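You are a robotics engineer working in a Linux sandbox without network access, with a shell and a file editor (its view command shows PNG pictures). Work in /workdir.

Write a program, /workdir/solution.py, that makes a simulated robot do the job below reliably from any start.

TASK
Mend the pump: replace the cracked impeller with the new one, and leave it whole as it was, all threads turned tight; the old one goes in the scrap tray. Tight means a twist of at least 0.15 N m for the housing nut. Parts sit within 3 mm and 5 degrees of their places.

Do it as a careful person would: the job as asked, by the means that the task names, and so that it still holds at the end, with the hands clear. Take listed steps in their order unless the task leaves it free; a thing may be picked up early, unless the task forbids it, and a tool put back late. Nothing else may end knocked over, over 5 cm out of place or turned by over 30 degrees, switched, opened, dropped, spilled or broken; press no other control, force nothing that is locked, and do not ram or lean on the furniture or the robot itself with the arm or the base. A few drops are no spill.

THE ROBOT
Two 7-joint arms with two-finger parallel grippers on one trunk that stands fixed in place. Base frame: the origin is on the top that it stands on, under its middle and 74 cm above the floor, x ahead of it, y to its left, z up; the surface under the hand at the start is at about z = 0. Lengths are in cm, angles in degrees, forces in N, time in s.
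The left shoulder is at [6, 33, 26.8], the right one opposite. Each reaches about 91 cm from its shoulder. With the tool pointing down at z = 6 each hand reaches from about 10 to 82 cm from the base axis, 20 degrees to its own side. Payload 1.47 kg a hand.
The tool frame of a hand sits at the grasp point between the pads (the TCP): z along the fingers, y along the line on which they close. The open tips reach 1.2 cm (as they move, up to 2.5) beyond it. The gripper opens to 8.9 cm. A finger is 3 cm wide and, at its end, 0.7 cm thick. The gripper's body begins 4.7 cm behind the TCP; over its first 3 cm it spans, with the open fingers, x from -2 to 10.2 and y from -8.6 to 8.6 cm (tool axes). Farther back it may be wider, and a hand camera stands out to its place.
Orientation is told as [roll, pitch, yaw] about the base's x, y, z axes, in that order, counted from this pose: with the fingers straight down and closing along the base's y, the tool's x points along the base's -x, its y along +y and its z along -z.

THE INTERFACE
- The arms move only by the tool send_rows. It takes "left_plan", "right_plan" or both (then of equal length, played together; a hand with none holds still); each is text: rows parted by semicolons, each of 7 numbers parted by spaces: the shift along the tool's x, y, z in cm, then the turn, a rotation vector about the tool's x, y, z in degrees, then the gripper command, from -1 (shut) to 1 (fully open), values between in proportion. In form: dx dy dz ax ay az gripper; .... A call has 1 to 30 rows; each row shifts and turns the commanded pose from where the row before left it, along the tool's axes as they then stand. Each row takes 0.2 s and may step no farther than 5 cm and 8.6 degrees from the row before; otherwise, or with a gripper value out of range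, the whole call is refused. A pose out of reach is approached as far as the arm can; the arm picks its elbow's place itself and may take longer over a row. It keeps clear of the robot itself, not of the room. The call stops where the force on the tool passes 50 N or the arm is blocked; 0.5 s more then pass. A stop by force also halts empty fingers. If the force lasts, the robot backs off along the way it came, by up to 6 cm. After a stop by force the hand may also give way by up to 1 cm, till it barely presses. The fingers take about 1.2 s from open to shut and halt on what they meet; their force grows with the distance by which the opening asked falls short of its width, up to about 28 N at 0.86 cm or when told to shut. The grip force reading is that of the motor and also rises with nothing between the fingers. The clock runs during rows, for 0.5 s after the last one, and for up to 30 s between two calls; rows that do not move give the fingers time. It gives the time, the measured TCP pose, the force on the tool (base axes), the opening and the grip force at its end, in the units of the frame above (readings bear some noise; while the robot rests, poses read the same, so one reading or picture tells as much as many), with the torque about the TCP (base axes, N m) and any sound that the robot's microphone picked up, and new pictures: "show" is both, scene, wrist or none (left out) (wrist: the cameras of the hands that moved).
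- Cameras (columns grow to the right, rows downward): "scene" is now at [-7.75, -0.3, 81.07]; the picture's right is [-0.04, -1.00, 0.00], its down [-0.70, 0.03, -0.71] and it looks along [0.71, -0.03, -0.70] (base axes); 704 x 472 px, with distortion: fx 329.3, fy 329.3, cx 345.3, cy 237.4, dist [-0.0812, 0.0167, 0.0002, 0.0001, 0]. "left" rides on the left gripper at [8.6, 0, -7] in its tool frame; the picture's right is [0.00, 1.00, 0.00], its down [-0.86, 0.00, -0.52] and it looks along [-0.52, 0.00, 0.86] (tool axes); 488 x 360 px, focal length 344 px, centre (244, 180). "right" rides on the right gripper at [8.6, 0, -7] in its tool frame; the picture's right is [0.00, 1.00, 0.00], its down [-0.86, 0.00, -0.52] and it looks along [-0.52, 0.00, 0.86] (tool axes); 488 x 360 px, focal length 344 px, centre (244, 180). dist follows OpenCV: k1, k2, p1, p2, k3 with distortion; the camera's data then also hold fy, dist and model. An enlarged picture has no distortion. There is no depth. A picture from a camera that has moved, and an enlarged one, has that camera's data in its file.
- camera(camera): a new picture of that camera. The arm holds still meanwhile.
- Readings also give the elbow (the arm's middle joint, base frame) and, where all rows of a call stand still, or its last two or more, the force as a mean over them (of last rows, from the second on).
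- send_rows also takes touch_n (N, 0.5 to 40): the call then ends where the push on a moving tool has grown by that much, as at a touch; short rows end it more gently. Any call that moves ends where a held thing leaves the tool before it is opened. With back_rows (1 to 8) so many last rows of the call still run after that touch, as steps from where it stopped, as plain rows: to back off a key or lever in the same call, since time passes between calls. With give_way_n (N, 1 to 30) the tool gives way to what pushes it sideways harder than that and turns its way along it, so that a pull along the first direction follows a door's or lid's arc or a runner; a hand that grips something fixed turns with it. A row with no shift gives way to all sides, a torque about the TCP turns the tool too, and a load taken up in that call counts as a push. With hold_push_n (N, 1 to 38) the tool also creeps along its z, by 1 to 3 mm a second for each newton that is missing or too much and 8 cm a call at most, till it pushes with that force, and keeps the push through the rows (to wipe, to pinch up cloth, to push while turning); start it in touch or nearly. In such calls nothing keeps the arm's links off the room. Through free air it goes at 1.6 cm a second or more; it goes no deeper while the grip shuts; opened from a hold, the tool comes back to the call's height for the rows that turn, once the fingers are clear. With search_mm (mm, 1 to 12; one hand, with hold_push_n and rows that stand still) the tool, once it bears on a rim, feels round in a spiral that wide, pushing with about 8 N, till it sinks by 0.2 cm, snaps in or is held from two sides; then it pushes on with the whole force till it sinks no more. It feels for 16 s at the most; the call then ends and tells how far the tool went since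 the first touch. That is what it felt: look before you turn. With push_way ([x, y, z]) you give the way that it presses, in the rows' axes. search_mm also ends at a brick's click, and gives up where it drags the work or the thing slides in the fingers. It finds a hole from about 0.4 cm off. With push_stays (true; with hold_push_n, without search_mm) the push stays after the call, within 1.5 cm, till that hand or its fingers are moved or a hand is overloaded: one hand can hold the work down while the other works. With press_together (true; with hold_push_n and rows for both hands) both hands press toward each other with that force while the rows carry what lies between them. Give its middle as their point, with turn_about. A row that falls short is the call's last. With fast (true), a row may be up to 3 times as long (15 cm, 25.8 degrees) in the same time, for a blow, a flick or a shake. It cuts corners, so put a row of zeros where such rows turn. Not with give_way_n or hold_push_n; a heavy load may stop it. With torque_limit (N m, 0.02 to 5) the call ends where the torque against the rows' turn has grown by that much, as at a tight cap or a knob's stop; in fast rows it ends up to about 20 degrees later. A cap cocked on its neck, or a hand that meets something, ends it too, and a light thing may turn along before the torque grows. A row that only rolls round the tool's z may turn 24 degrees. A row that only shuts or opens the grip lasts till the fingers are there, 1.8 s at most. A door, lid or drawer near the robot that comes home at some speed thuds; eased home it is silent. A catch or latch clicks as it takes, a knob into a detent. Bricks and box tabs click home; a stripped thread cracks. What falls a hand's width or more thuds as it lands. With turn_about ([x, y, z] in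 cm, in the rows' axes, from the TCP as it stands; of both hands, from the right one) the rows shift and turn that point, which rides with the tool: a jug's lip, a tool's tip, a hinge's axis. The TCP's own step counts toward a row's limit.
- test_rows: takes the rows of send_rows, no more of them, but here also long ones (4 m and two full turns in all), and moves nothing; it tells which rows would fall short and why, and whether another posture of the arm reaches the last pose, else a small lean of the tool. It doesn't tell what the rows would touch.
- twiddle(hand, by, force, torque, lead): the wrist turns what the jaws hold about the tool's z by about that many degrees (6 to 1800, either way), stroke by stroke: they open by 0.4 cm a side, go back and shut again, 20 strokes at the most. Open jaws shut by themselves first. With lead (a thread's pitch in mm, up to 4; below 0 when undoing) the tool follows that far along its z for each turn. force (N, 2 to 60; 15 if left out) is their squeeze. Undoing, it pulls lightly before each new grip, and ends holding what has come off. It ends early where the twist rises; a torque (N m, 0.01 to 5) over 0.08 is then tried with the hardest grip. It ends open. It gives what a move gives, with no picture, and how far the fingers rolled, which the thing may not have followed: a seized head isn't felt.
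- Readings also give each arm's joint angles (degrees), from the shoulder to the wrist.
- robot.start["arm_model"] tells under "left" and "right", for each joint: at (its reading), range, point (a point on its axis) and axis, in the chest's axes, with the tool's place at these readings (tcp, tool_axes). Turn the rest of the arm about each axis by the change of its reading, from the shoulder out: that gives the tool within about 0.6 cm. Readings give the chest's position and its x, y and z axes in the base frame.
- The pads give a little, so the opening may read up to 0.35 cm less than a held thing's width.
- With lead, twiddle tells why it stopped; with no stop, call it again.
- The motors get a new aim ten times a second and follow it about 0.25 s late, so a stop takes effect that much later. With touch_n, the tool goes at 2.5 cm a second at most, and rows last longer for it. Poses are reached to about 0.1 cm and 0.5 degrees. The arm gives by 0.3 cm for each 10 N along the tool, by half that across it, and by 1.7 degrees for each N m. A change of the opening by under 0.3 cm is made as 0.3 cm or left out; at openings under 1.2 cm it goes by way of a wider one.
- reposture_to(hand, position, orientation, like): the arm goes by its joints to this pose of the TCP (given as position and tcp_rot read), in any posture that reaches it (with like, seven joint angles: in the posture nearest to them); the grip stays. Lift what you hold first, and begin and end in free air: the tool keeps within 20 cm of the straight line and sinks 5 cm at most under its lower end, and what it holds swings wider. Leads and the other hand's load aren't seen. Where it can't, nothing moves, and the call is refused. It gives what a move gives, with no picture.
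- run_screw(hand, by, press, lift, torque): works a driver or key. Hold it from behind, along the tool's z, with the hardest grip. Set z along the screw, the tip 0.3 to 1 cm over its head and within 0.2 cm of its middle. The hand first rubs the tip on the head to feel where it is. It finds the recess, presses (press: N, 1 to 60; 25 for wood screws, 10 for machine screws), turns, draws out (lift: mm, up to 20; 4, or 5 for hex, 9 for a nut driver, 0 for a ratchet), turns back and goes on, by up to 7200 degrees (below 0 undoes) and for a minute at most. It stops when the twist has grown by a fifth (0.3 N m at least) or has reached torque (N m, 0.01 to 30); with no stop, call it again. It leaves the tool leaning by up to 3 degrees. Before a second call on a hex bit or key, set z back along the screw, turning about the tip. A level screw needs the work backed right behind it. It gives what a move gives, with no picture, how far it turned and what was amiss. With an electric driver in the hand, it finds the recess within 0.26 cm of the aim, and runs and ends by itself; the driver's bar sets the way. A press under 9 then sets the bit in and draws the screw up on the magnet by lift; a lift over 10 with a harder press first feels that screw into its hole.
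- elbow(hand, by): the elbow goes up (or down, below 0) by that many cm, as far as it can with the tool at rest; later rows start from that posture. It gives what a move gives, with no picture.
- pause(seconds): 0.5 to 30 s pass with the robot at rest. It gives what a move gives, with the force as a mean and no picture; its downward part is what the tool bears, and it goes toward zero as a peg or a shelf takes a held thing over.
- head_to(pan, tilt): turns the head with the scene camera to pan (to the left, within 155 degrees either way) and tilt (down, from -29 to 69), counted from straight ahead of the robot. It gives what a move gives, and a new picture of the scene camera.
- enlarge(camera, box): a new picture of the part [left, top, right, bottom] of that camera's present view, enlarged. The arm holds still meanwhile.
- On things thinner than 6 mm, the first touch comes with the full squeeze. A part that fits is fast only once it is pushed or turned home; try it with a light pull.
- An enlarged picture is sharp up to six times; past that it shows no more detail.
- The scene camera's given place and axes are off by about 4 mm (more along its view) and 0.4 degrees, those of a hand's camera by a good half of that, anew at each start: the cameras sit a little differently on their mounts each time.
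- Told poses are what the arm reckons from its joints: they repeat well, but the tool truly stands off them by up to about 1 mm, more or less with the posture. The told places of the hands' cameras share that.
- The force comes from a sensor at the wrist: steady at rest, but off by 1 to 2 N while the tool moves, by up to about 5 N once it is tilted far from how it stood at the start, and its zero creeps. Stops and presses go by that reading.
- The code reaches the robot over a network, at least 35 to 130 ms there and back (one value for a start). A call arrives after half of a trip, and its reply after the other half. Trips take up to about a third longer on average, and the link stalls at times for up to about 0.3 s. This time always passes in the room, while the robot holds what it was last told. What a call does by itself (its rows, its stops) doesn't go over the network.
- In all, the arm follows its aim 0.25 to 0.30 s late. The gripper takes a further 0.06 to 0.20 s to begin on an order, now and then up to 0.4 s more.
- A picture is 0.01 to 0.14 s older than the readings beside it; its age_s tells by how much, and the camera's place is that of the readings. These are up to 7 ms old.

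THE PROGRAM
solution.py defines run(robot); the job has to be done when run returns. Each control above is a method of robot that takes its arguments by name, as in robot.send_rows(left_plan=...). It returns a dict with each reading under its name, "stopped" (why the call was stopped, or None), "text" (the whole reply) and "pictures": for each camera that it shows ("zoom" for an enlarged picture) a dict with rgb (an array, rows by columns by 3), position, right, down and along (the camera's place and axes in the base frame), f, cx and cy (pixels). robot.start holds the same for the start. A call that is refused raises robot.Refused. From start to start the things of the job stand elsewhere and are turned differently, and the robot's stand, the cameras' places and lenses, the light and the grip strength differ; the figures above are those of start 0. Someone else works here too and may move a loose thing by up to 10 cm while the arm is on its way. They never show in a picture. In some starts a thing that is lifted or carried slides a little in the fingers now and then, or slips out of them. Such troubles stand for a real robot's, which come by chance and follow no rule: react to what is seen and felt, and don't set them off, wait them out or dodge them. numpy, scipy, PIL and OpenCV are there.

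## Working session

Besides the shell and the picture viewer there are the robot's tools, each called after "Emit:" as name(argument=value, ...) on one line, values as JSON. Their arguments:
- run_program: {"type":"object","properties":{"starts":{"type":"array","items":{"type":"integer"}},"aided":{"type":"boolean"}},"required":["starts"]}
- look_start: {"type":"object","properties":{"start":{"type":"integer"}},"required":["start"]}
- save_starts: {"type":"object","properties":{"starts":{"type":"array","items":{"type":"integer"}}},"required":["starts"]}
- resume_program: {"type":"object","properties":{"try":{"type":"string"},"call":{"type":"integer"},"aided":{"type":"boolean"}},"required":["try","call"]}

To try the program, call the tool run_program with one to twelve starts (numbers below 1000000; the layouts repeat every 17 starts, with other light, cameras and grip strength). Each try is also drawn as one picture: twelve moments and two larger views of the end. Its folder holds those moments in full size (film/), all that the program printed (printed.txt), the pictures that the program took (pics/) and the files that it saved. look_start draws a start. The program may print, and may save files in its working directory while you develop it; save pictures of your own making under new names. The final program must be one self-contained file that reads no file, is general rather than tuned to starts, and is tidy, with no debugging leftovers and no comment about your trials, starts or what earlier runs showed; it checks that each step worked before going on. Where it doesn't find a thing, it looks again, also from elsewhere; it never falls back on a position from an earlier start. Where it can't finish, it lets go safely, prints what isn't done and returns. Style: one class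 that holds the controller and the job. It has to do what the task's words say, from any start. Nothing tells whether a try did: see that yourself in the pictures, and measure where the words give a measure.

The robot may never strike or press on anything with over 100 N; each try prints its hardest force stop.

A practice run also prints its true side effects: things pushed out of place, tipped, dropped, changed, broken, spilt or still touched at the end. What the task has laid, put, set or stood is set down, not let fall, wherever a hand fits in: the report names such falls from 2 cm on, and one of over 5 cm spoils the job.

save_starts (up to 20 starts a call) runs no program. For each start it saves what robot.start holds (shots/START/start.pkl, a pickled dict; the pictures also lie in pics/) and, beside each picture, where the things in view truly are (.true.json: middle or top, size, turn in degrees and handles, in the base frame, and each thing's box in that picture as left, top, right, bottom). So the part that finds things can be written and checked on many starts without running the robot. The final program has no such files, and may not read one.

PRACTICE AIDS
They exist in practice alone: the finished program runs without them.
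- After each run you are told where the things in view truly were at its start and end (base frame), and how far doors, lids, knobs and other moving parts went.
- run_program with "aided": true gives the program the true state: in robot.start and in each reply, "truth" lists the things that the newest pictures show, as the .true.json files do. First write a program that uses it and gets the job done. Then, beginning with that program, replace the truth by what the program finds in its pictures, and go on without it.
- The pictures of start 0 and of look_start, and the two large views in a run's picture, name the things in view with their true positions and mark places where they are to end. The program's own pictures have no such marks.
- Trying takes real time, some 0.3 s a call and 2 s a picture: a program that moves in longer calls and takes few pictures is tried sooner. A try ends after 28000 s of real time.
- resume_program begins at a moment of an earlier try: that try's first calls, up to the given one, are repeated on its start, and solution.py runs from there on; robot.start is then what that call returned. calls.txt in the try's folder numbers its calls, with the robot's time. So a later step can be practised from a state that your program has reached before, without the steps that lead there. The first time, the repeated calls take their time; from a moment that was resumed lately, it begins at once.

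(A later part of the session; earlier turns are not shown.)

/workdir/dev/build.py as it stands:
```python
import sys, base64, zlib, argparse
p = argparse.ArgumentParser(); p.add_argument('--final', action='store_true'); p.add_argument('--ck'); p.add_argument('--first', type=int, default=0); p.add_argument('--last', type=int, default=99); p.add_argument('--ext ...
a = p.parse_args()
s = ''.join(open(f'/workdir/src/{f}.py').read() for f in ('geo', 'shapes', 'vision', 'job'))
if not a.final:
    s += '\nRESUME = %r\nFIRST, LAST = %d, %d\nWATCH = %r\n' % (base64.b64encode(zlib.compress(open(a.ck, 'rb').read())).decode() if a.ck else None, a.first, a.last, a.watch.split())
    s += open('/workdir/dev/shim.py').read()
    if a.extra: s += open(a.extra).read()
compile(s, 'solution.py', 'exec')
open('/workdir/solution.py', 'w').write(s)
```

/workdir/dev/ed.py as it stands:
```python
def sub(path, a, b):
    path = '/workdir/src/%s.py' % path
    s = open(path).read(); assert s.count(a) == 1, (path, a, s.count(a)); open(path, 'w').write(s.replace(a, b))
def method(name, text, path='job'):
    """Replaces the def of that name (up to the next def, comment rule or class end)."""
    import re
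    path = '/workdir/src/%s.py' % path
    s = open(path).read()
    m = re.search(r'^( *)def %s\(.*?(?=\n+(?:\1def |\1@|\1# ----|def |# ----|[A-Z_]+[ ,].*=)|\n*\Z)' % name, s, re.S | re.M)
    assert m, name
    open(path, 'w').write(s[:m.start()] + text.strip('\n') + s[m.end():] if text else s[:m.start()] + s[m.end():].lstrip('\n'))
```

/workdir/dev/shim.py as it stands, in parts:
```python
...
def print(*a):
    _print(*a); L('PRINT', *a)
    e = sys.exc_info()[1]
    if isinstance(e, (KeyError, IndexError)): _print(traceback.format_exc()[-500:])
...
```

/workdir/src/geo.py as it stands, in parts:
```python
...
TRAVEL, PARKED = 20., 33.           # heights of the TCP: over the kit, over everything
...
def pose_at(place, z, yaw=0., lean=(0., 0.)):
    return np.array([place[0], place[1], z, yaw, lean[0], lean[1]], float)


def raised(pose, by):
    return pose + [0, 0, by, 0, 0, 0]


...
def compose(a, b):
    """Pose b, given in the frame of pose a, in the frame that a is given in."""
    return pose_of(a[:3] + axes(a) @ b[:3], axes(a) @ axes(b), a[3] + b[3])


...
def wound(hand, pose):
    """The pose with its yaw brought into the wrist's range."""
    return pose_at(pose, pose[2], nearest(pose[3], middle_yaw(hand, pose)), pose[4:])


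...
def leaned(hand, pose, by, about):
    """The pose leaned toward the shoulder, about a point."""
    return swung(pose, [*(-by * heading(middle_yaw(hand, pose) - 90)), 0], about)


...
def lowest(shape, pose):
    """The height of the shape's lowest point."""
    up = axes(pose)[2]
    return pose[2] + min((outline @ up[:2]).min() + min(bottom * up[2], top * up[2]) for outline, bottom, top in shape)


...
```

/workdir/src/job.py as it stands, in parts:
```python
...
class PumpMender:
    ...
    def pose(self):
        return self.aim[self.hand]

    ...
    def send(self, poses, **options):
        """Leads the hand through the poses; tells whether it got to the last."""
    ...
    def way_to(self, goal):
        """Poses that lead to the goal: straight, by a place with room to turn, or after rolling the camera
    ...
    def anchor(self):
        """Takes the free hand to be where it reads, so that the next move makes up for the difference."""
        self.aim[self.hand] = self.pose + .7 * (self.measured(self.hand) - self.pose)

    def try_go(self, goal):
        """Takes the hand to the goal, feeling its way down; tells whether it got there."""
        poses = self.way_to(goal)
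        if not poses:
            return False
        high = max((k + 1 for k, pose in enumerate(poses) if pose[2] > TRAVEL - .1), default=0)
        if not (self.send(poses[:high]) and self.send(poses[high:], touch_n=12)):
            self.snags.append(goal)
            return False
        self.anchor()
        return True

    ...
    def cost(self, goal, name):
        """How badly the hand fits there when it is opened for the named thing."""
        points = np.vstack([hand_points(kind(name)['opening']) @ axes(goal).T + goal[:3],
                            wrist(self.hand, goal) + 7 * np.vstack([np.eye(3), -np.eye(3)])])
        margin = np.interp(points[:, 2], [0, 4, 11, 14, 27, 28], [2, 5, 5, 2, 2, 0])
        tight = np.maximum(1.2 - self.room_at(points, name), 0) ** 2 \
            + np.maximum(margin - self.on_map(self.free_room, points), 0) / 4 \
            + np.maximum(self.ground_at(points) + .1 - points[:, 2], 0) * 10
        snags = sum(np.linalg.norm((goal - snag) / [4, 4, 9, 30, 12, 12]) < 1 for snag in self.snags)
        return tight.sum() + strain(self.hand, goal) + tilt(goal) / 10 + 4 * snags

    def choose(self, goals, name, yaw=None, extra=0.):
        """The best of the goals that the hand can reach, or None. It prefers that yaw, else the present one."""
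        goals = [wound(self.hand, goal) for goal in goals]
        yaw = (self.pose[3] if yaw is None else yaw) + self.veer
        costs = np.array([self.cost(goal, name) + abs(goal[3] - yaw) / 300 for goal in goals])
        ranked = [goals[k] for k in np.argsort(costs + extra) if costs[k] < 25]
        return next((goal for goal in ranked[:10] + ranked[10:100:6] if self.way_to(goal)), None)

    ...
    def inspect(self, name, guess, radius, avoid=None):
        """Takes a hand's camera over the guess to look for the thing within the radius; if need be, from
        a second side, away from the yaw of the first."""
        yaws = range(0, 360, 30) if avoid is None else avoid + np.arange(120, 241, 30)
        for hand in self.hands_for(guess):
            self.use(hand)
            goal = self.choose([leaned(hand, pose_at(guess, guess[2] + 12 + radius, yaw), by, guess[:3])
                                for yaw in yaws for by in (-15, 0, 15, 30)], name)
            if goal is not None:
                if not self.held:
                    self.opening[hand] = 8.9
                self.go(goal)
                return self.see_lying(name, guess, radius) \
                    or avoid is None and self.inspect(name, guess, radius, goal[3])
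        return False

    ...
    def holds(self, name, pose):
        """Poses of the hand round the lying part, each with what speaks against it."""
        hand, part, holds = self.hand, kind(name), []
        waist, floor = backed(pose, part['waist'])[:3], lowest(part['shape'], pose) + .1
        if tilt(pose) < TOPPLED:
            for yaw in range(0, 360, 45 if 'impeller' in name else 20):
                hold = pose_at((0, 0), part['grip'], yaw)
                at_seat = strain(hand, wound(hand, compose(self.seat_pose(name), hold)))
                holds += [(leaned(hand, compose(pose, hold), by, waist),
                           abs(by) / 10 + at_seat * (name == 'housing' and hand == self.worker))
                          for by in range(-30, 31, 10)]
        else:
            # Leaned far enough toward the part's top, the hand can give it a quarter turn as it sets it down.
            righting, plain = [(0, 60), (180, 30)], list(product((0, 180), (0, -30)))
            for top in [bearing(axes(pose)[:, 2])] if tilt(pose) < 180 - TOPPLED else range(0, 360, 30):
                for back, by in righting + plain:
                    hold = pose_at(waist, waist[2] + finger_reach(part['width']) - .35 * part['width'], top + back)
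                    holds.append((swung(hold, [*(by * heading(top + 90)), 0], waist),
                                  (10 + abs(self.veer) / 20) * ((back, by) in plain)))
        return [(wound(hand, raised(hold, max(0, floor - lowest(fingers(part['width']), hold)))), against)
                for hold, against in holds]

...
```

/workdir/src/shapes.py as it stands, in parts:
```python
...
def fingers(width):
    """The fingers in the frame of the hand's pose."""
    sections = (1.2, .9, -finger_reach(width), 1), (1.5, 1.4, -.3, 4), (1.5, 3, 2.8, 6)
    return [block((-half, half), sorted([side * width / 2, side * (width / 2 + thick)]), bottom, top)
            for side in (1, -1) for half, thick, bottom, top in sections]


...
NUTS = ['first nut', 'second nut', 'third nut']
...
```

```bash
cd /workdir && cat > dev/rec.py <<'E'
import sys, re
# the log from the first drop on, in short
d = sys.argv[1]; key = sys.argv[2] if len(sys.argv) > 2 else 'nut'; on = False; n = 0; skip = 0
for l in open(d + '/log.txt'):
    if l.startswith('DROP') or 'slipped' in l or 'left the' in l: on = True
    if not on: continue
    l = re.sub(r' +', ' ', l.strip()).replace('first nut ', '').replace('housing nut ', '')
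    if l.startswith('TRUTH'):
        t = [x for x in l[6:].split('; ') if (x.startswith('[') if key == 'nut' else key in x) and not re.search(r', 11\.5\] t0', x)]
        if t: print('  T', '; '.join(t))
    elif l.startswith('match') and ' pump ' not in l:
        if float(re.search(r' q (\S+)', l)[1]) > .7: print('  ', re.sub(r'moved \[.*?\] \S+ ', '', l[6:]))
    elif l.startswith('PRINT'): print('PRINT', l.split(': ')[-1])
    elif l.startswith(('DROP', 'goal', '> set_down', '> look_round', 'EXC', '==')): print(l[:150])
    elif 'out of reach' in l or 'stopped' in l and "'touch_n': 2}" not in l: print(re.sub(r'Tz.*?j7', 'j7', l).replace('stopped in ', '')[:190])
E
python3 dev/rec.py runs/030_start123 | head -22; echo; python3 dev/rec.py runs/030_start132 | head -18; echo;  python3 dev/rec.py runs/030_start130 | head -45
```

```text
DROP [ 57.99 -5.42 18.78 -5.13 -35.35 -52.61]
  T [59.2, -9.0, 2.0] t90 y-156.0
PRINT the slipped out of the fingers.
goal [ 60.03 -5.68 13.7 -209.98 0. 0. ] cost 0.0
goal [ 57.97 -5.39 25.6 -270. 0. 0. ] cost 0.0
goal [ 57.97 -5.39 25.6 -150. 0. 0. ] cost 0.0
> look_round first nut
   20 r 2.6 [59.88 -8.75 0.9 -2.86 0. 0. ] q 0.74 n 1
   21 r 2.6 [58.92 -8.17 2. 2.09 82.68 35.56] q 0.96 n 136
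   25 r 2.6 [58.83 -8.23 2. 3.57 81.73 37.68] q 0.85 n 170
goal [ 58.92 -8.17 16. -240. 0. 0. ] cost 0.0
   28 r 2 [58.88 -8.2 2. 1.71 82.92 35. ] q 0.97 n 1
goal [ 59.39 -9.4 3.79 -247.12 0. 0. ] cost 5.932
   29 r 1 [58.86 -8.17 2. 2.46 82.45 36.09] q 0.96 n 1
129 send 182.3 r [59.36, -9.3, 5.46] [-0.3, -0.2, 113.0] F [-0.3, -0.8, 1.3] j7 64.5 {'touch_n': 6} ['row 3 (right hand): TOUCH']
PRINT the was missed by the fingers.
goal [ 60.04 -5.69 13.7 -89.93 0. 0. ] cost 0.0
goal [ 58.86 -8.17 17. -30. 0. 0. ] cost 0.0
   32 r 3 [58.82 -8.18 2. 2.35 82.52 35.93] q 0.96 n 1
goal [ 59.69 -10.19 3.82 -246.47 27.51 11.98] cost 20.159
   33 r 1 [58.83 -8.2 2. 4.33 81.23 38.76] q 0.99 n 1
151 send 214.3 r [59.92, -10.65, 4.55] [0.0, -30.1, 113.4] F [0.2, -0.9, 0.9] j7 45.3 {'touch_n': 6} ['row 3 (right hand): TOUCH']

DROP [ 39.49 -12.45 17.98 249.62 -33.02 35.27]
  T [43.3, -25.2, 2.0] t90 y112.0
PRINT the slipped out of the fingers.
goal [ 39.51 -12.44 15.9 180. 0. 0. ] cost 0.0
goal [ 39.51 -12.44 15.9 60. 0. 0. ] cost 0.0
> look_round first nut
   17 r 2.6 [ 44.09 -24.75 2. -2.63 36.37 -82.32] q 0.87 n 34
goal [ 44.09 -24.75 16. -300. 0. 0. ] cost 0.0
   32 r 2 [ 44.21 -24.85 2. -4.29 33.97 -83.34] q 0.98 n 1
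goal [ 41.57 -25.93 3.32 -157.82 22.65 -55.56] cost 7.85
PRINT the right hand did not get through.
goal [ 44.21 -24.85 17. -270. 0. 0. ] cost 0.0
   33 r 3 [ 44.23 -24.88 2. -2.82 36.1 -82.44] q 0.95 n 1
goal [ 41.62 -26.02 3.32 -156.35 24.07 -54.96] cost 7.874
PRINT the right hand did not get through.
goal [ 44.23 -24.88 17. -300. 0. 0. ] cost 0.0
   34 r 3 [ 44.23 -24.88 2. -4.1 34.25 -83.23] q 0.97 n 1
goal [ 41.59 -25.97 3.32 -157.63 22.84 -55.48] cost 7.853

DROP [ 61.86 -11.07 17.86 -20.78 -28.24 -36.37]
  T [58.5, -9.5, 1.9] t180 y155.0
PRINT the slipped out of the fingers.
goal [ 61.89 -10.97 15.9 -60. 0. 0. ] cost 0.0
goal [ 61.89 -10.97 15.9 -180. 0. 0. ] cost 0.0
> look_round first nut
   36 r 2.6 [58.59 -9.26 0.9 1.85 0. 0. ] q 0.81 n 1
   37 r 2.6 [ 58.44 -9.37 2.84 -3.27 180. 0. ] q 0.86 n 68
   39 r 2.6 [ 33.72 -14.68 2. -20.69 83.64 33.23] q 0.81 n 34
goal [ 58.44 -9.37 16.84 -240. 0. 0. ] cost 0.0
   46 r 2 [ 58.42 -9.42 2.84 -3.06 180. 0. ] q 0.91 n 1
   47 r 2 [ 58.42 -9.42 2.84 -3.06 180. 0. ] q 0.91 n 68
goal [ 57.97 -10.2 3.82 -300. 25.98 -15. ] cost 14.336
   48 r 1 [ 58.39 -9.45 2.84 -5.93 180. 0. ] q 0.96 n 1
141 send 189.7 r [57.09, -12.06, 7.85] [-0.1, -28.7, 59.4] F [0.7, 0.5, 0.0] j7 79.1 {'touch_n': 12} ['row 3 (right hand): TOUCH']
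PRINT the right hand did not get through.
goal [ 58.39 -9.45 17.84 -240. 0. 0. ] cost 0.0
   49 r 3 [ 58.38 -9.41 2.84 -6.12 180. 0. ] q 0.91 n 1
   50 r 3 [ 58.38 -9.41 2.84 -6.12 180. 0. ] q 0.91 n 68
goal [ 58.38 -10.3 3.82 -270. 30. -0. ] cost 14.82
   51 r 1 [ 58.46 -9.37 2.84 -5.83 180. 0. ] q 0.85 n 1
   52 r 1 [ 58.46 -9.37 2.84 -5.83 180. 0. ] q 0.85 n 36
> set_down
  T [58.5, -9.4, 4.9] t180 y158.0
   53 r 0.8 [ 58.44 -9.26 5.82 -12.51 -179.25 8.57] q 0.99 n 3
goal [ 45.45 -0.24 3.88 -52.93 -23.46 -17.81] cost 2.945
161 send 216.8 r [55.92, -12.25, 20.03] [-16.1, -9.4, 138.6] F [0.5, -0.3, 0.1] j7 33.8 foot 8.19 ['heard: thud', 'row 13 (right hand): the held thing left the tool; the commanded pose is no
PRINT the slipped out of the fingers.
goal [ 55.8 -11.61 15.9 -210. 0. 0. ] cost 0.0
  T [60.4, -18.8, 1.6] t152 y161.0
goal [ 55.8 -11.61 15.9 -90. 0. 0. ] cost 0.0
> look_round first nut
   71 r 2.6 [ 59.72 -19.72 0.71 -0.4 -51.52 37.98] q 0.75 n 34
goal [ 59.72 -19.72 14.71 -90. 0. 0. ] cost 1.429
   79 r 2 [ 60.27 -18.59 0.02 -0.37 0. 0. ] q 0.82 n 34
goal [ 63.23 -18.85 14.23 -210. -3.6 14.56] cost 9.05
   81 r 2 [ 59.39 -18.25 0.71 6.69 36.63 52.48] q 0.75 n 34
   94 r 2.6 [ 60.3 -18.79 0. -5.63 0. 0. ] q 0.73 n 1
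   95 r 2.6 [ 60.1 -19.92 0.71 -1.55 -62.22 15. ] q 0.73 n 34
   101 r 2.6 [ 82.91 -14.34 2.01 -1.94 63.96 -2.16] q 0.71 n 68
goal [ 60.3 -18.79 14. -90. 0. 0. ] cost 1.412
goal [ 63.8 -17.87 13.52 -210. -3.8 14.51] cost 7.411
   105 r 2 [ 59.42 -18.22 1.1 -10.29 89.7 -7.31] q 0.71 n 34
goal [ 76.1 -15.99 14.13 -90. 7.07 -29.15] cost 3.674
goal [ 76.1 -15.99 14.13 -210. 7.07 -29.15] cost 8.189Exception ignored on flushing sys.stdout:
BrokenPipeError: [Errno 32] Broken pipe
```

```bash
cd /workdir && python3 dev/rec.py runs/030_start130 | tail -n +46 | grep -v " q 0" | cut -c1-170 | head -40; grep -n "leaflet" runs/030_start130/log.txt | sed 's/TRUTH.*\(water pump leaflet[^;]*\).*/\1/' | head
```

```text
goal [ 60.36 -18.65 14. -90. 0. 0. ] cost 0.912
goal [ 63.87 -17.73 13.52 -210. -3.83 14.5 ] cost 7.015
goal [ 60.35 -18.75 14. -90. 0. 0. ] cost 1.412
goal [ 63.85 -17.83 13.52 -210. -3.8 14.51] cost 7.419
goal [ 55.8 -11.61 23.9 -300. 0. 0. ] cost 0.0
goal [ 55.8 -11.61 23.9 -180. 0. 0. ] cost 0.0
goal [ 76.16 -22.56 14.49 -150. 2.21 -14.84] cost 15.558
goal [ 76.16 -22.56 14.49 -30. 2.21 -14.84] cost 15.531
goal [ 81.9 -17.61 13.89 -90. 5.96 -29.4 ] cost 5.506
goal [ 81.9 -17.61 13.89 -270. 5.96 -29.4 ] cost 12.731
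goal [ 59.4 -20.36 14.49 -120. -3.46 14.6 ] cost 11.153
goal [ 59.4 -20.36 14.49 -300. -3.46 14.6 ] cost 17.504
goal [ 15.52 -22.29 12.99 180. -29.57 -5.09] cost 3.083
goal [ 15.52 -22.29 12.99 -30. -29.57 -5.09] cost 6.729
goal [ 28.5 -5.75 15. -270. 0. 0. ] cost 0.0
goal [ 28.5 -5.75 15. -150. 0. 0. ] cost 0.0
PRINT the is not in sight.
goal [ 55.8 -11.61 15.9 -30. 0. 0. ] cost 0.0
goal [ 55.8 -11.61 15.9 -150. 0. 0. ] cost 0.0
> look_round first nut
goal [ 63.89 -17.81 13.52 -90. -3.81 14.51] cost 3.753
goal [ 63.89 -17.81 13.52 -270. -3.81 14.51] cost 10.253
goal [ 70.71 -6.01 15.13 -30. 5.77 -13.84] cost 1.5
goal [ 70.71 -6.01 15.13 -150. 5.77 -13.84] cost 1.5
goal [ 63.88 -17.93 13.52 -90. -3.78 14.52] cost 3.745
goal [ 63.88 -17.93 13.52 -270. -3.78 14.52] cost 10.47
goal [ 63.8 -17.86 13.52 -90. -3.8 14.51] cost 3.736
goal [ 63.8 -17.86 13.52 -270. -3.8 14.51] cost 10.337
goal [ 63.46 -19.03 14.23 -90. -3.54 14.58] cost 6.733
goal [ 63.46 -19.03 14.23 -210. -3.54 14.58] cost 13.817
goal [ 55.8 -11.61 23.9 -90. 0. 0. ] cost 0.0
goal [ 55.8 -11.61 23.9 -210. 0. 0. ] cost 0.0
goal [ 75.12 -43.91 15. -210. 0. 0. ] cost 11.228
480 send 665.3 r [74.77, -42.36, 24.74] [-6.4, 9.1, 151.6] F [-0.4, 2.0, 5.3] j7 46.0 ['row 17 (right hand): the force on the tool passed its limit at 78 N (the readings 
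PRINT the right hand did not get through.
goal [ 55.8 -11.61 15.9 -180. 0. 0. ] cost 0.0
  T [60.4, -18.9, 1.5] t154 y161.0
goal [ 55.8 -11.61 15.9 -60. 0. 0. ] cost 0.0
> look_round first nut
goal [ 70.52 -7.42 15.13 -150. 5.53 -13.94] cost 1.5
11:    water pump leaflet [88.0, -31.6, 13.3] t0 y-178.0
635:    water pump leaflet [91.3, -32.5, 13.3] t0 y166.0
753:    water pump leaflet [91.1, -33.0, 13.3] t0 y165.0
832:    water pump leaflet [73.0, -4.4, 9.5] t94 y-140.0
939:    water pump leaflet [73.4, -4.2, 9.6] t94 y-142.0
946:    water pump leaflet [73.2, -4.0, 9.9] t93 y-145.0
```

```bash
cd /workdir && python3 - <<'E'
exec(open('dev/ed.py').read())
sub('job', '''            goal = self.choose([leaned(hand, pose_at(guess, guess[2] + 12 + radius, yaw), by, guess[:3])
                                for yaw in yaws for by in (-15, 0, 15, 30)], name)
''', '''            goals = [leaned(hand, pose_at(guess, z, yaw), by, guess[:3])
                     for z, yaw, by in product((guess[2] + 12 + radius, PARKED), yaws, (-15, 0, 15, 30))]
            goal = self.choose(goals, name, extra=[goal[2] / 6 for goal in goals])
''')
method('try_go', '''
    def try_go(self, goal):
        """Takes the hand to the goal, feeling its way down; tells whether it got there."""
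        poses = self.way_to(goal) or []
        high = max((k + 1 for k, pose in enumerate(poses) if pose[2] > TRAVEL - .1), default=0)
        if poses and self.send(poses[:high]) and self.send(poses[high:], touch_n=12):
            self.anchor()
            return True
        self.snags.append(goal)
        return False
''')
sub('job', "[4, 4, 9, 30, 12, 12]", "[8, 8, 8, 30, 12, 12]")
sub('job', '''        return [(wound(hand, raised(hold, max(0, floor - lowest(fingers(part['width']), hold)))), against)
''', '''        if name in NUTS:    # against a wall, a nut has to be taken by the fingers' edge
            holds += [(compose(hold, pose_at((x, 0), 0)), against + 4) for hold, against in holds for x in (-.8, .8)]
        return [(wound(hand, raised(hold, max(0, floor - lowest(fingers(part['width']), hold)))), against)
''')
E
python3 dev/build.py
```

```text
(no output)
```

Emit:
run_program(starts=[205,210,105,108,134,135,136,137,138,139,140,141], aided=true)

```text
start 205: the program ran to its end; ended at 1308 s after 901 calls; force stops 0; side effects: none; picture: runs/031_start205/film.png
truly, at the start (base frame, cm): impeller middle [73.8, 11.4, 2.0], turned 71.0 degrees; pump housing middle [60.0, -2.2, 9.9], turned -180.0 degrees; housing nut middle [60.0, -5.6, 11.5], turned -180.0 degrees; housing nut middle [64.0, 1.3, 11.5], turned -180.0 degrees; housing nut middle [56.0, 1.3, 11.5], turned -180.0 degrees; scrap tray top [81.5, -9.0, 1.3], turned -180.0 degrees; water pump body middle [60.0, -1.0, 6.4], turned -180.0 degrees; striped t-shirt middle [47.0, -31.8, 3.9], its own corners (two of the hem, then the upper outer ends) [[46.5, -39.9, 0.6], [44.7, -32.3, 0.5], [56.8, -30.2, 0.5], [39.7, -37.9, 0.7]], the middle of its top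 edge [52.3, -22.8, 0.5], 17% lying open; water pump kit board middle [60.0, -3.0, 0.5], turned -180.0 degrees; white washing basket middle [48.0, -32.7, 4.5], turned 180.0 degrees
truly, at the end (base frame, cm): impeller middle [60.2, -0.9, 8.6], turned -180.0 degrees; pump housing middle [60.2, -2.1, 9.9], turned 180.0 degrees; housing nut middle [60.2, -5.5, 11.5], turned -53.0 degrees; housing nut middle [64.2, 1.4, 11.5], turned -138.0 degrees; housing nut middle [56.2, 1.4, 11.5], turned 162.0 degrees; cracked impeller middle [82.0, -8.9, 2.4], turned 119.0 degrees; scrap tray top [81.6, -9.0, 1.3], turned 180.0 degrees; blue enamel mug middle [33.4, -79.8, 16.0], turned -30.0 degrees; red enamel mug middle [15.5, -81.6, 16.0], turned -160.0 degrees; striped t-shirt middle [47.0, -31.8, 3.9], its own corners (two of the hem, then the upper outer ends) [[46.5, -39.9, 0.6], [44.7, -32.3, 0.5], [56.8, -30.2, 0.5], [39.7, -37.9, 0.7]], the middle of its top edge [52.3, -22.8, 0.5], 17% lying open; long gas lighter middle [-3.3, -75.0, 13.2], turned 0.0 degrees; white washing basket middle [48.0, -32.7, 4.5], turned 180.0 degrees
end 1308.3

start 210: the program ran to its end; ended at 1350 s after 1031 calls; force stops 0; side effects: none; picture: runs/031_start210/film.png
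truly, at the start (base frame, cm): impeller middle [11.8, -10.8, 1.7], turned -125.0 degrees; pump housing middle [27.2, -20.0, 9.9], turned -90.0 degrees; housing nut middle [30.6, -20.0, 11.5], turned -90.0 degrees; housing nut middle [23.7, -16.0, 11.5], turned -90.0 degrees; housing nut middle [23.7, -24.0, 11.5], turned -90.0 degrees; scrap tray top [25.7, -1.8, 1.3], turned 62.0 degrees; water pump leaflet middle [57.1, 6.3, 13.3], turned -89.0 degrees; striped t-shirt middle [56.9, -33.0, 3.9], its own corners (two of the hem, then the upper outer ends) [[64.9, -33.4, 0.6], [57.3, -35.3, 0.5], [55.2, -23.2, 0.5], [62.9, -40.3, 0.7]], the middle of its top edge [47.8, -27.7, 0.5], 17% lying open; white washing basket middle [57.7, -32.0, 4.5], turned -90.0 degrees; scrap tray middle [25.7, -1.8, 2.3], turned 62.0 degrees; water pump body middle [26.0, -20.0, 6.4], turned -90.0 degrees; water pump kit board middle [28.0, -20.0, 0.5], turned -90.0 degrees
truly, at the end (base frame, cm): pump housing middle [26.6, -20.1, 9.9], turned -88.0 degrees; housing nut middle [30.0, -19.9, 11.6], turned 33.0 degrees; housing nut middle [23.0, -16.2, 11.6], turned -122.0 degrees; housing nut middle [23.3, -24.2, 11.5], turned -86.0 degrees; cracked impeller middle [25.7, -1.8, 2.4], turned -90.0 degrees; scrap tray top [25.7, -1.8, 1.3], turned 62.0 degrees; water pump body middle [25.4, -20.1, 6.4], turned -88.0 degrees; water pump kit board middle [28.0, -20.0, 0.5], turned -90.0 degrees; scrap tray middle [25.7, -1.8, 2.3], turned 62.0 degrees; striped t-shirt middle [56.9, -33.0, 3.9], its own corners (two of the hem, then the upper outer ends) [[64.9, -33.4, 0.6], [57.3, -35.3, 0.5], [55.2, -23.2, 0.5], [62.9, -40.3, 0.7]], the middle of its top edge [47.8, -27.7, 0.5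], 17% lying open; white washing basket middle [57.7, -32.0, 4.5], turned -90.0 degrees
To take off the third nut: the left hand did not get through.
To screw the third nut tight: the left hand did not get through.
To screw the third nut tight: the left hand did not get through.
To screw the third nut tight: the left hand did not get through.
To screw the third nut tight: the left hand did not get through.
To screw the third nut tight: the left hand did not get through.
To screw the third nut tight: the left hand did not get through.
To screw the third nut tight: the left hand did not get through.
To screw the third nut tight: the left hand did not get through.
GAVE UP 10
end 1345.9

start 105: the program ran to its end; ended at 1003 s after 965 calls; force stops 0; side effects: none; picture: runs/031_start105/film.png
truly, at the start (base frame, cm): impeller middle [18.7, -7.6, 2.0], turned 93.0 degrees; pump housing middle [27.2, -20.0, 9.9], turned -90.0 degrees; housing nut middle [30.6, -20.0, 11.5], turned -90.0 degrees; housing nut middle [23.7, -16.0, 11.5], turned -90.0 degrees; housing nut middle [23.7, -24.0, 11.5], turned -90.0 degrees; scrap tray top [30.8, -2.4, 1.3], turned 5.0 degrees; water pump leaflet middle [55.2, 7.9, 13.3], turned -91.0 degrees; scrap tray middle [30.8, -2.4, 2.3], turned 5.0 degrees; water pump body middle [26.0, -20.0, 6.4], turned -90.0 degrees; water pump kit board middle [28.0, -20.0, 0.5], turned -90.0 degrees; striped t-shirt middle [56.9, -33.0, 3.9], its own corners (two of the hem, then the upper outer ends) [[64.9, -33.4, 0.6], [57.3, -35.3, 0.5], [55.2, -23.2, 0.5], [62.9, -40.3, 0.7]], the middle of its top edge [47.8, -27.7, 0.5], 17% lying open; white washing basket middle [57.7, -32.0, 4.5], turned -90.0 degrees
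truly, at the end (base frame, cm): pump housing middle [27.2, -19.9, 9.9], turned -90.0 degrees; housing nut middle [23.7, -15.9, 11.6], turned 79.0 degrees; cracked impeller middle [30.8, -2.4, 2.4], turned -150.0 degrees; scrap tray top [30.8, -2.4, 1.3], turned 5.0 degrees; water pump body middle [26.0, -19.9, 6.4], turned -90.0 degrees; water pump kit board middle [28.0, -20.0, 0.5], turned -90.0 degrees; scrap tray middle [30.8, -2.4, 2.3], turned 5.0 degrees; striped t-shirt middle [56.9, -33.0, 3.9], its own corners (two of the hem, then the upper outer ends) [[64.9, -33.4, 0.6], [57.3, -35.3, 0.5], [55.2, -23.2, 0.5], [62.9, -40.3, 0.7]], the middle of its top edge [47.8, -27.7, 0.5], 17% lying open; water pump leaflet middle [55.2, 7.9, 13.3], turned -91.0 degrees; white washing basket middle [57.7, -32.0, 4.5], turned -90.0 degrees
To fit the new impeller: the new impeller was missed by the fingers.
To run the second nut down: the left hand did not get through.
To run the second nut down: the left hand finds no way to the pump.
To run the second nut down: the left hand finds no way to the pump.
To run the second nut down: the left hand finds no way to the pump.
To run the second nut down: the left hand finds no way to the pump.
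To run the second nut down: the left hand finds no way to the pump.
To run the second nut down: the left hand finds no way to the pump.
To run the second nut down: the left hand finds no way to the pump.
GAVE UP 9
end 983.5

start 108: the program ran to its end; ended at 1333 s after 980 calls; force stops 0; side effects: none; picture: runs/031_start108/film.png
truly, at the start (base frame, cm): impeller middle [11.8, -10.9, 1.7], turned -125.0 degrees; pump housing middle [27.2, -20.0, 9.9], turned -90.0 degrees; housing nut middle [30.6, -20.0, 11.5], turned -90.0 degrees; housing nut middle [23.7, -16.0, 11.5], turned -90.0 degrees; housing nut middle [23.7, -24.0, 11.5], turned -90.0 degrees; scrap tray top [25.7, -1.8, 1.3], turned 62.0 degrees; water pump leaflet middle [57.1, 6.2, 13.3], turned -89.0 degrees; striped t-shirt middle [56.8, -33.0, 3.9], its own corners (two of the hem, then the upper outer ends) [[64.9, -33.5, 0.6], [57.3, -35.3, 0.5], [55.2, -23.2, 0.5], [62.9, -40.3, 0.7]], the middle of its top edge [47.8, -27.7, 0.5], 17% lying open; white washing basket middle [57.7, -32.0, 4.5], turned -90.0 degrees; scrap tray middle [25.7, -1.8, 2.3], turned 62.0 degrees; water pump body middle [26.0, -20.0, 6.4], turned -90.0 degrees; water pump kit board middle [28.0, -20.0, 0.5], turned -90.0 degrees
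truly, at the end (base frame, cm): pump housing middle [27.7, -19.9, 9.9], turned -88.0 degrees; housing nut middle [31.2, -19.9, 11.5], turned -178.0 degrees; housing nut middle [24.2, -16.1, 11.5], turned -78.0 degrees; housing nut middle [24.4, -24.1, 11.5], turned -141.0 degrees; cracked impeller middle [25.8, -1.8, 2.4], turned -152.0 degrees; scrap tray top [25.8, -1.9, 1.3], turned 62.0 degrees
To take off the third nut: the left hand did not get through.
To take off the third nut: the third nut slipped out of the fingers.
To fit the new impeller: the left hand did not get through.
To run the first nut down: the first nut is not where it was seen.
end 1333.0

start 134: the program ran to its end; ended at 1348 s after 596 calls; force stops 0; side effects: none; picture: runs/031_start134/film.png
truly, at the start (base frame, cm): impeller middle [74.8, 12.5, 1.9], turned -73.0 degrees; pump housing middle [60.0, -2.2, 9.9], turned -180.0 degrees; housing nut middle [60.0, -5.6, 11.5], turned -180.0 degrees; housing nut middle [64.0, 1.3, 11.5], turned -180.0 degrees; housing nut middle [56.0, 1.3, 11.5], turned -180.0 degrees; scrap tray top [81.5, -9.0, 1.3], turned 180.0 degrees; striped t-shirt middle [47.0, -31.8, 3.9], its own corners (two of the hem, then the upper outer ends) [[46.5, -39.9, 0.6], [44.7, -32.3, 0.5], [56.8, -30.2, 0.5], [39.7, -37.9, 0.7]], the middle of its top edge [52.3, -22.8, 0.5], 17% lying open; white washing basket middle [48.0, -32.7, 4.5], turned 180.0 degrees; water pump body middle [60.0, -1.0, 6.4], turned 180.0 degrees; water pump kit board middle [60.0, -3.0, 0.5], turned 180.0 degrees
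truly, at the end (base frame, cm): impeller middle [60.0, -1.0, 8.6], turned 45.0 degrees; pump housing middle [37.3, -4.5, 3.3], turned -138.0 degrees; housing nut middle [46.0, -0.9, 1.9], turned -4.0 degrees; housing nut middle [59.9, -13.0, 1.9], turned -34.0 degrees; housing nut middle [51.9, -13.0, 1.9], turned -64.0 degrees; scrap tray top [81.5, -9.0, 1.3], turned 180.0 degrees; water pump body middle [60.0, -1.0, 6.4], turned -180.0 degrees; water pump kit board middle [60.0, -3.0, 0.5], turned 180.0 degrees; scrap tray middle [81.5, -9.0, 2.3], turned 180.0 degrees; striped t-shirt middle [47.0, -31.8, 3.9], its own corners (two of the hem, then the upper outer ends) [[46.5, -39.9, 0.6], [44.7, -32.3, 0.5], [56.8, -30.2, 0.5], [39.7, -37.9, 0.7]], the middle of its top edge [52.3, -22.8, 0.5], 17% lying open; white washing basket middle [48.0, -32.7, 4.5], turned 180.0 degrees; water pump leaflet middle [87.7, -30.8, 13.3], turned -178.0 degrees
To put the housing back: the housing was missed by the fingers.
To put the housing back: the housing is not where it was seen.
To put the housing back: the housing was missed by the fingers.
To put the housing back: the housing is not where it was seen.
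To put the housing back: the housing is on its seat.
To put the housing back: the housing was missed by the fingers.
To put the housing back: the housing was missed by the fingers.
To put the housing back: the housing was missed by the fingers.
GAVE UP 7
end 1348.3

start 135: the program ran to its end; ended at 1762 s after 1093 calls; force stops 0; side effects: none; picture: runs/031_start135/film.png
truly, at the start (base frame, cm): impeller middle [22.3, -1.0, 2.0], turned 17.0 degrees; pump housing middle [27.2, -15.0, 9.9], turned -90.0 degrees; housing nut middle [30.6, -15.0, 11.5], turned -90.0 degrees; housing nut middle [23.7, -11.0, 11.5], turned -90.0 degrees; housing nut middle [23.7, -19.0, 11.5], turned -90.0 degrees; scrap tray top [34.0, 6.5, 1.3], turned -90.0 degrees; water pump leaflet middle [54.8, 13.0, 13.3], turned -89.0 degrees; scrap tray middle [34.0, 6.5, 2.3], turned -90.0 degrees; water pump body middle [26.0, -15.0, 6.4], turned -90.0 degrees; water pump kit board middle [28.0, -15.0, 0.5], turned -90.0 degrees; striped t-shirt middle [56.9, -28.0, 3.9], its own corners (two of the hem, then the upper outer ends) [[64.9, -28.4, 0.6], [57.3, -30.3, 0.5], [55.2, -18.2, 0.5], [62.9, -35.3, 0.7]], the middle of its top edge [47.8, -22.7, 0.5], 17% lying open; white washing basket middle [57.7, -27.0, 4.5], turned -90.0 degrees
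truly, at the end (base frame, cm): pump housing middle [27.2, -15.1, 9.9], turned -90.0 degrees; housing nut middle [30.6, -15.1, 11.5], turned 122.0 degrees; housing nut middle [23.7, -11.1, 11.5], turned -13.0 degrees; housing nut middle [23.7, -19.1, 11.5], turned -28.0 degrees; cracked impeller middle [34.1, 6.4, 2.4], turned 120.0 degrees; scrap tray top [34.0, 6.5, 1.3], turned -90.0 degrees
To put the housing back: the housing was missed by the fingers.
To run the second nut down: the second nut slipped out of the fingers.
To run the second nut down: the second nut was missed by the fingers.
end 1761.6

start 136: the program ran to its end; ended at 1269 s after 866 calls; force stops 0; side effects: none; picture: runs/031_start136/film.png
truly, at the start (base frame, cm): impeller middle [75.0, 12.6, 1.9], turned -99.0 degrees; pump housing middle [60.0, -2.2, 9.9], turned -180.0 degrees; housing nut middle [60.0, -5.6, 11.5], turned -180.0 degrees; housing nut middle [64.0, 1.3, 11.5], turned -180.0 degrees; housing nut middle [56.0, 1.3, 11.5], turned -180.0 degrees; scrap tray top [81.5, -9.0, 1.3], turned 180.0 degrees; striped t-shirt middle [47.0, -31.8, 3.9], its own corners (two of the hem, then the upper outer ends) [[46.5, -39.9, 0.6], [44.7, -32.3, 0.5], [56.8, -30.2, 0.5], [39.7, -37.9, 0.7]], the middle of its top edge [52.3, -22.8, 0.5], 17% lying open; white washing basket middle [48.0, -32.7, 4.5], turned 180.0 degrees; water pump body middle [60.0, -1.0, 6.4], turned 180.0 degrees; water pump kit board middle [60.0, -3.0, 0.5], turned 180.0 degrees
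truly, at the end (base frame, cm): impeller middle [60.1, -1.0, 8.6], turned -45.0 degrees; pump housing middle [60.2, -2.2, 9.9], turned -180.0 degrees; housing nut middle [60.1, -5.6, 11.5], turned -143.0 degrees; housing nut middle [64.1, 1.3, 11.5], turned -49.0 degrees; housing nut middle [56.1, 1.3, 11.5], turned -160.0 degrees; cracked impeller middle [82.1, -8.8, 2.4], turned 120.0 degrees; scrap tray top [81.5, -9.0, 1.3], turned 180.0 degrees; blue enamel mug middle [33.4, -79.8, 16.0], turned -30.0 degrees; red enamel mug middle [15.5, -81.6, 16.0], turned -160.0 degrees; egg middle [55.0, -77.0, 14.1], turned 20.0 degrees; striped t-shirt middle [47.0, -31.8, 3.9], its own corners (two of the hem, then the upper outer ends) [[46.5, -39.9, 0.6], [44.7, -32.3, 0.5], [56.8, -30.2, 0.5], [39.7, -37.9, 0.7]], the middle of its top edge [52.3, -22.8, 0.5], 17% lying open; long gas lighter middle [-3.3, -75.0, 13.2], turned 0.0 degrees; white washing basket middle [48.0, -32.7, 4.5], turned 180.0 degrees
end 1269.1

start 137: the program ran to its end; ended at 1326 s after 940 calls; force stops 0; side effects: none; picture: runs/031_start137/film.png
truly, at the start (base frame, cm): impeller middle [73.8, 11.4, 2.0], turned 71.0 degrees; pump housing middle [60.0, -2.2, 9.9], turned -180.0 degrees; housing nut middle [60.0, -5.6, 11.5], turned -180.0 degrees; housing nut middle [64.0, 1.3, 11.5], turned -180.0 degrees; housing nut middle [56.0, 1.3, 11.5], turned -180.0 degrees; scrap tray top [81.5, -9.0, 1.3], turned -180.0 degrees; striped t-shirt middle [47.0, -31.8, 3.9], its own corners (two of the hem, then the upper outer ends) [[46.5, -39.9, 0.6], [44.7, -32.3, 0.5], [56.8, -30.2, 0.5], [39.7, -37.9, 0.7]], the middle of its top edge [52.3, -22.8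, 0.5], 17% lying open; white washing basket middle [48.0, -32.7, 4.5], turned 180.0 degrees; water pump body middle [60.0, -1.0, 6.4], turned -180.0 degrees; water pump kit board middle [60.0, -3.0, 0.5], turned -180.0 degrees
truly, at the end (base frame, cm): impeller middle [60.2, -0.8, 8.6], turned 44.0 degrees; pump housing middle [60.2, -1.9, 9.9], turned 179.0 degrees; housing nut middle [60.2, -5.4, 11.5], turned -110.0 degrees; housing nut middle [64.2, 1.5, 11.5], turned -152.0 degrees; housing nut middle [56.3, 1.6, 11.5], turned 150.0 degrees; cracked impeller middle [82.2, -8.9, 2.4], turned 117.0 degrees; scrap tray top [81.6, -8.9, 1.3], turned -180.0 degrees; blue enamel mug middle [33.4, -79.8, 16.0], turned -30.0 degrees; red enamel mug middle [15.5, -81.6, 16.0], turned -160.0 degrees; egg middle [55.0, -77.0, 14.1], turned 20.0 degrees; long gas lighter middle [-3.3, -75.0, 13.2], turned 0.0 degrees; striped t-shirt middle [47.0, -31.8, 3.9], its own corners (two of the hem, then the upper outer ends) [[46.5, -39.9, 0.6], [44.7, -32.3, 0.5], [56.8, -30.2, 0.5], [39.7, -37.9, 0.7]], the middle of its top edge [52.3, -22.8, 0.5], 17% lying open; white washing basket middle [48.0, -32.7, 4.5], turned 180.0 degrees
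To run the first nut down: the first nut is not where it was seen.
To run the second nut down: the second nut slipped out of the fingers.
end 1326.4

start 138: the program ran to its end; ended at 1130 s after 827 calls; force stops 0; side effects: none; picture: runs/031_start138/film.png
truly, at the start (base frame, cm): impeller middle [7.3, 13.4, 1.1], turned 111.0 degrees; pump housing middle [27.2, 0.0, 9.9], turned -90.0 degrees; housing nut middle [30.6, 0.0, 11.5], turned -90.0 degrees; housing nut middle [23.7, 4.0, 11.5], turned -90.0 degrees; housing nut middle [23.7, -4.0, 11.5], turned -90.0 degrees; scrap tray top [34.0, 21.5, 1.3], turned -90.0 degrees; water pump body middle [26.0, 0.0, 6.4], turned -90.0 degrees; striped t-shirt middle [56.8, -13.0, 3.9], its own corners (two of the hem, then the upper outer ends) [[64.9, -13.5, 0.6], [57.3, -15.3, 0.5], [55.2, -3.2, 0.5], [62.9, -20.3, 0.7]], the middle of its top edge [47.8, -7.7, 0.5], 17% lying open; water pump kit board middle [28.0, 0.0, 0.5], turned -90.0 degrees; white washing basket middle [57.7, -12.0, 4.5], turned -90.0 degrees; scrap tray middle [34.0, 21.5, 2.3], turned -90.0 degrees; water pump leaflet middle [56.7, 26.2, 13.3], turned -89.0 degrees
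truly, at the end (base frame, cm): pump housing middle [27.1, 0.0, 9.9], turned -90.0 degrees; housing nut middle [30.5, -0.1, 11.5], turned -63.0 degrees; housing nut middle [23.6, 3.9, 11.5], turned -118.0 degrees; housing nut middle [23.6, -4.1, 11.5], turned 39.0 degrees; cracked impeller middle [33.9, 21.6, 2.4], turned -30.0 degrees; scrap tray top [34.0, 21.5, 1.3], turned -90.0 degrees
end 1130.3

start 139: the program ran to its end; ended at 988 s after 939 calls; force stops 0; side effects: none; picture: runs/031_start139/film.png
truly, at the start (base frame, cm): impeller middle [18.7, -7.6, 2.0], turned 93.0 degrees; pump housing middle [27.2, -20.0, 9.9], turned -90.0 degrees; housing nut middle [30.6, -20.0, 11.5], turned -90.0 degrees; housing nut middle [23.7, -16.0, 11.5], turned -90.0 degrees; housing nut middle [23.7, -24.0, 11.5], turned -90.0 degrees; scrap tray top [30.8, -2.4, 1.3], turned 5.0 degrees; scrap tray middle [30.8, -2.4, 2.3], turned 5.0 degrees; water pump leaflet middle [55.2, 7.9, 13.3], turned -91.0 degrees; water pump body middle [26.0, -20.0, 6.4], turned -90.0 degrees; water pump kit board middle [28.0, -20.0, 0.5], turned -90.0 degrees; striped t-shirt middle [56.8, -33.0, 3.9], its own corners (two of the hem, then the upper outer ends) [[64.9, -33.5, 0.6], [57.3, -35.3, 0.5], [55.2, -23.2, 0.5], [62.9, -40.3, 0.7]], the middle of its top edge [47.8, -27.7, 0.5], 17% lying open; white washing basket middle [57.7, -32.0, 4.5], turned -90.0 degrees
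truly, at the end (base frame, cm): pump housing middle [27.0, -20.1, 9.9], turned -90.0 degrees; housing nut middle [23.6, -16.1, 11.6], turned -36.0 degrees; cracked impeller middle [30.5, -2.4, 2.4], turned -151.0 degrees; scrap tray top [30.7, -2.4, 1.3], turned 5.0 degrees; water pump body middle [25.9, -20.1, 6.4], turned -90.0 degrees; water pump kit board middle [28.0, -20.0, 0.5], turned -90.0 degrees; scrap tray middle [30.7, -2.4, 2.3], turned 5.0 degrees; striped t-shirt middle [56.8, -33.0, 3.9], its own corners (two of the hem, then the upper outer ends) [[64.9, -33.5, 0.6], [57.3, -35.3, 0.5], [55.2, -23.2, 0.5], [62.9, -40.3, 0.7]], the middle of its top edge [47.8, -27.7, 0.5], 17% lying open; water pump leaflet middle [55.2, 7.9, 13.3], turned -91.0 degrees; white washing basket middle [57.7, -32.0, 4.5], turned -90.0 degrees
To run the second nut down: the left hand did not get through.
To run the second nut down: the left hand finds no way to the pump.
To run the second nut down: the left hand finds no way to the pump.
To run the second nut down: the left hand finds no way to the pump.
To run the second nut down: the left hand finds no way to the pump.
To run the second nut down: the left hand finds no way to the pump.
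To run the second nut down: the left hand finds no way to the pump.
To run the second nut down: the left hand finds no way to the pump.
GAVE UP 9
end 957.3

start 140: the program ran to its end; ended at 1278 s after 896 calls; force stops 0; side effects: none; picture: runs/031_start140/film.png
truly, at the start (base frame, cm): impeller middle [75.5, 13.1, 1.7], turned -140.0 degrees; pump housing middle [60.0, -2.2, 9.9], turned -180.0 degrees; housing nut middle [60.0, -5.6, 11.5], turned -180.0 degrees; housing nut middle [64.0, 1.3, 11.5], turned -180.0 degrees; housing nut middle [56.0, 1.3, 11.5], turned -180.0 degrees; scrap tray top [81.5, -9.0, 1.3], turned 180.0 degrees; striped t-shirt middle [47.0, -31.8, 3.9], its own corners (two of the hem, then the upper outer ends) [[46.5, -39.9, 0.6], [44.7, -32.3, 0.5], [56.8, -30.2, 0.5], [39.7, -37.9, 0.7]], the middle of its top edge [52.3, -22.8, 0.5], 17% lying open; white washing basket middle [48.0, -32.7, 4.5], turned 180.0 degrees; water pump body middle [60.0, -1.0, 6.4], turned 180.0 degrees; water pump kit board middle [60.0, -3.0, 0.5], turned 180.0 degrees
truly, at the end (base frame, cm): impeller middle [59.9, -1.1, 8.6], turned 45.0 degrees; pump housing middle [59.9, -2.3, 9.9], turned 180.0 degrees; housing nut middle [59.8, -5.7, 11.5], turned -48.0 degrees; housing nut middle [63.8, 1.2, 11.5], turned 28.0 degrees; housing nut middle [55.9, 1.2, 11.5], turned 174.0 degrees; cracked impeller middle [82.0, -8.9, 2.4], turned 119.0 degrees; scrap tray top [81.5, -9.0, 1.3], turned 180.0 degrees; egg middle [55.0, -77.0, 14.1], turned 20.0 degrees; striped t-shirt middle [47.0, -31.8, 3.9], its own corners (two of the hem, then the upper outer ends) [[46.5, -39.9, 0.6], [44.7, -32.3, 0.5], [56.8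, -30.2, 0.5], [39.7, -37.9, 0.7]], the middle of its top edge [52.3, -22.8, 0.5], 17% lying open; white washing basket middle [48.0, -32.7, 4.5], turned 180.0 degrees
To run the second nut down: the second nut is not where it was seen.
end 1277.6

start 141: the program ran to its end; ended at 1209 s after 852 calls; force stops 0; side effects: none; picture: runs/031_start141/film.png
truly, at the start (base frame, cm): impeller middle [15.3, 15.0, 1.1], turned 175.0 degrees; pump housing middle [32.2, 0.0, 9.9], turned -90.0 degrees; housing nut middle [35.6, 0.0, 11.5], turned -90.0 degrees; housing nut middle [28.7, 4.0, 11.5], turned -90.0 degrees; housing nut middle [28.7, -4.0, 11.5], turned -90.0 degrees; scrap tray top [39.0, 21.5, 1.3], turned -90.0 degrees; scrap tray middle [39.0, 21.5, 2.3], turned -90.0 degrees; water pump leaflet middle [60.8, 32.1, 13.3], turned -89.0 degrees; water pump body middle [31.0, 0.0, 6.4], turned -90.0 degrees; water pump kit board middle [33.0, 0.0, 0.5], turned -90.0 degrees; striped t-shirt middle [61.8, -13.0, 3.9], its own corners (two of the hem, then the upper outer ends) [[69.9, -13.4, 0.6], [62.3, -15.3, 0.5], [60.2, -3.2, 0.5], [67.9, -20.3, 0.7]], the middle of its top edge [52.8, -7.7, 0.5], 17% lying open; white washing basket middle [62.7, -12.0, 4.5], turned -90.0 degrees
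truly, at the end (base frame, cm): pump housing middle [32.1, -0.3, 9.9], turned -90.0 degrees; housing nut middle [35.5, -0.3, 11.5], turned 117.0 degrees; housing nut middle [28.6, 3.7, 11.5], turned -81.0 degrees; housing nut middle [28.6, -4.2, 11.5], turned -15.0 degrees; cracked impeller middle [38.9, 21.3, 2.4], turned 120.0 degrees; scrap tray top [39.0, 21.4, 1.3], turned -90.0 degrees
end 1208.6
```

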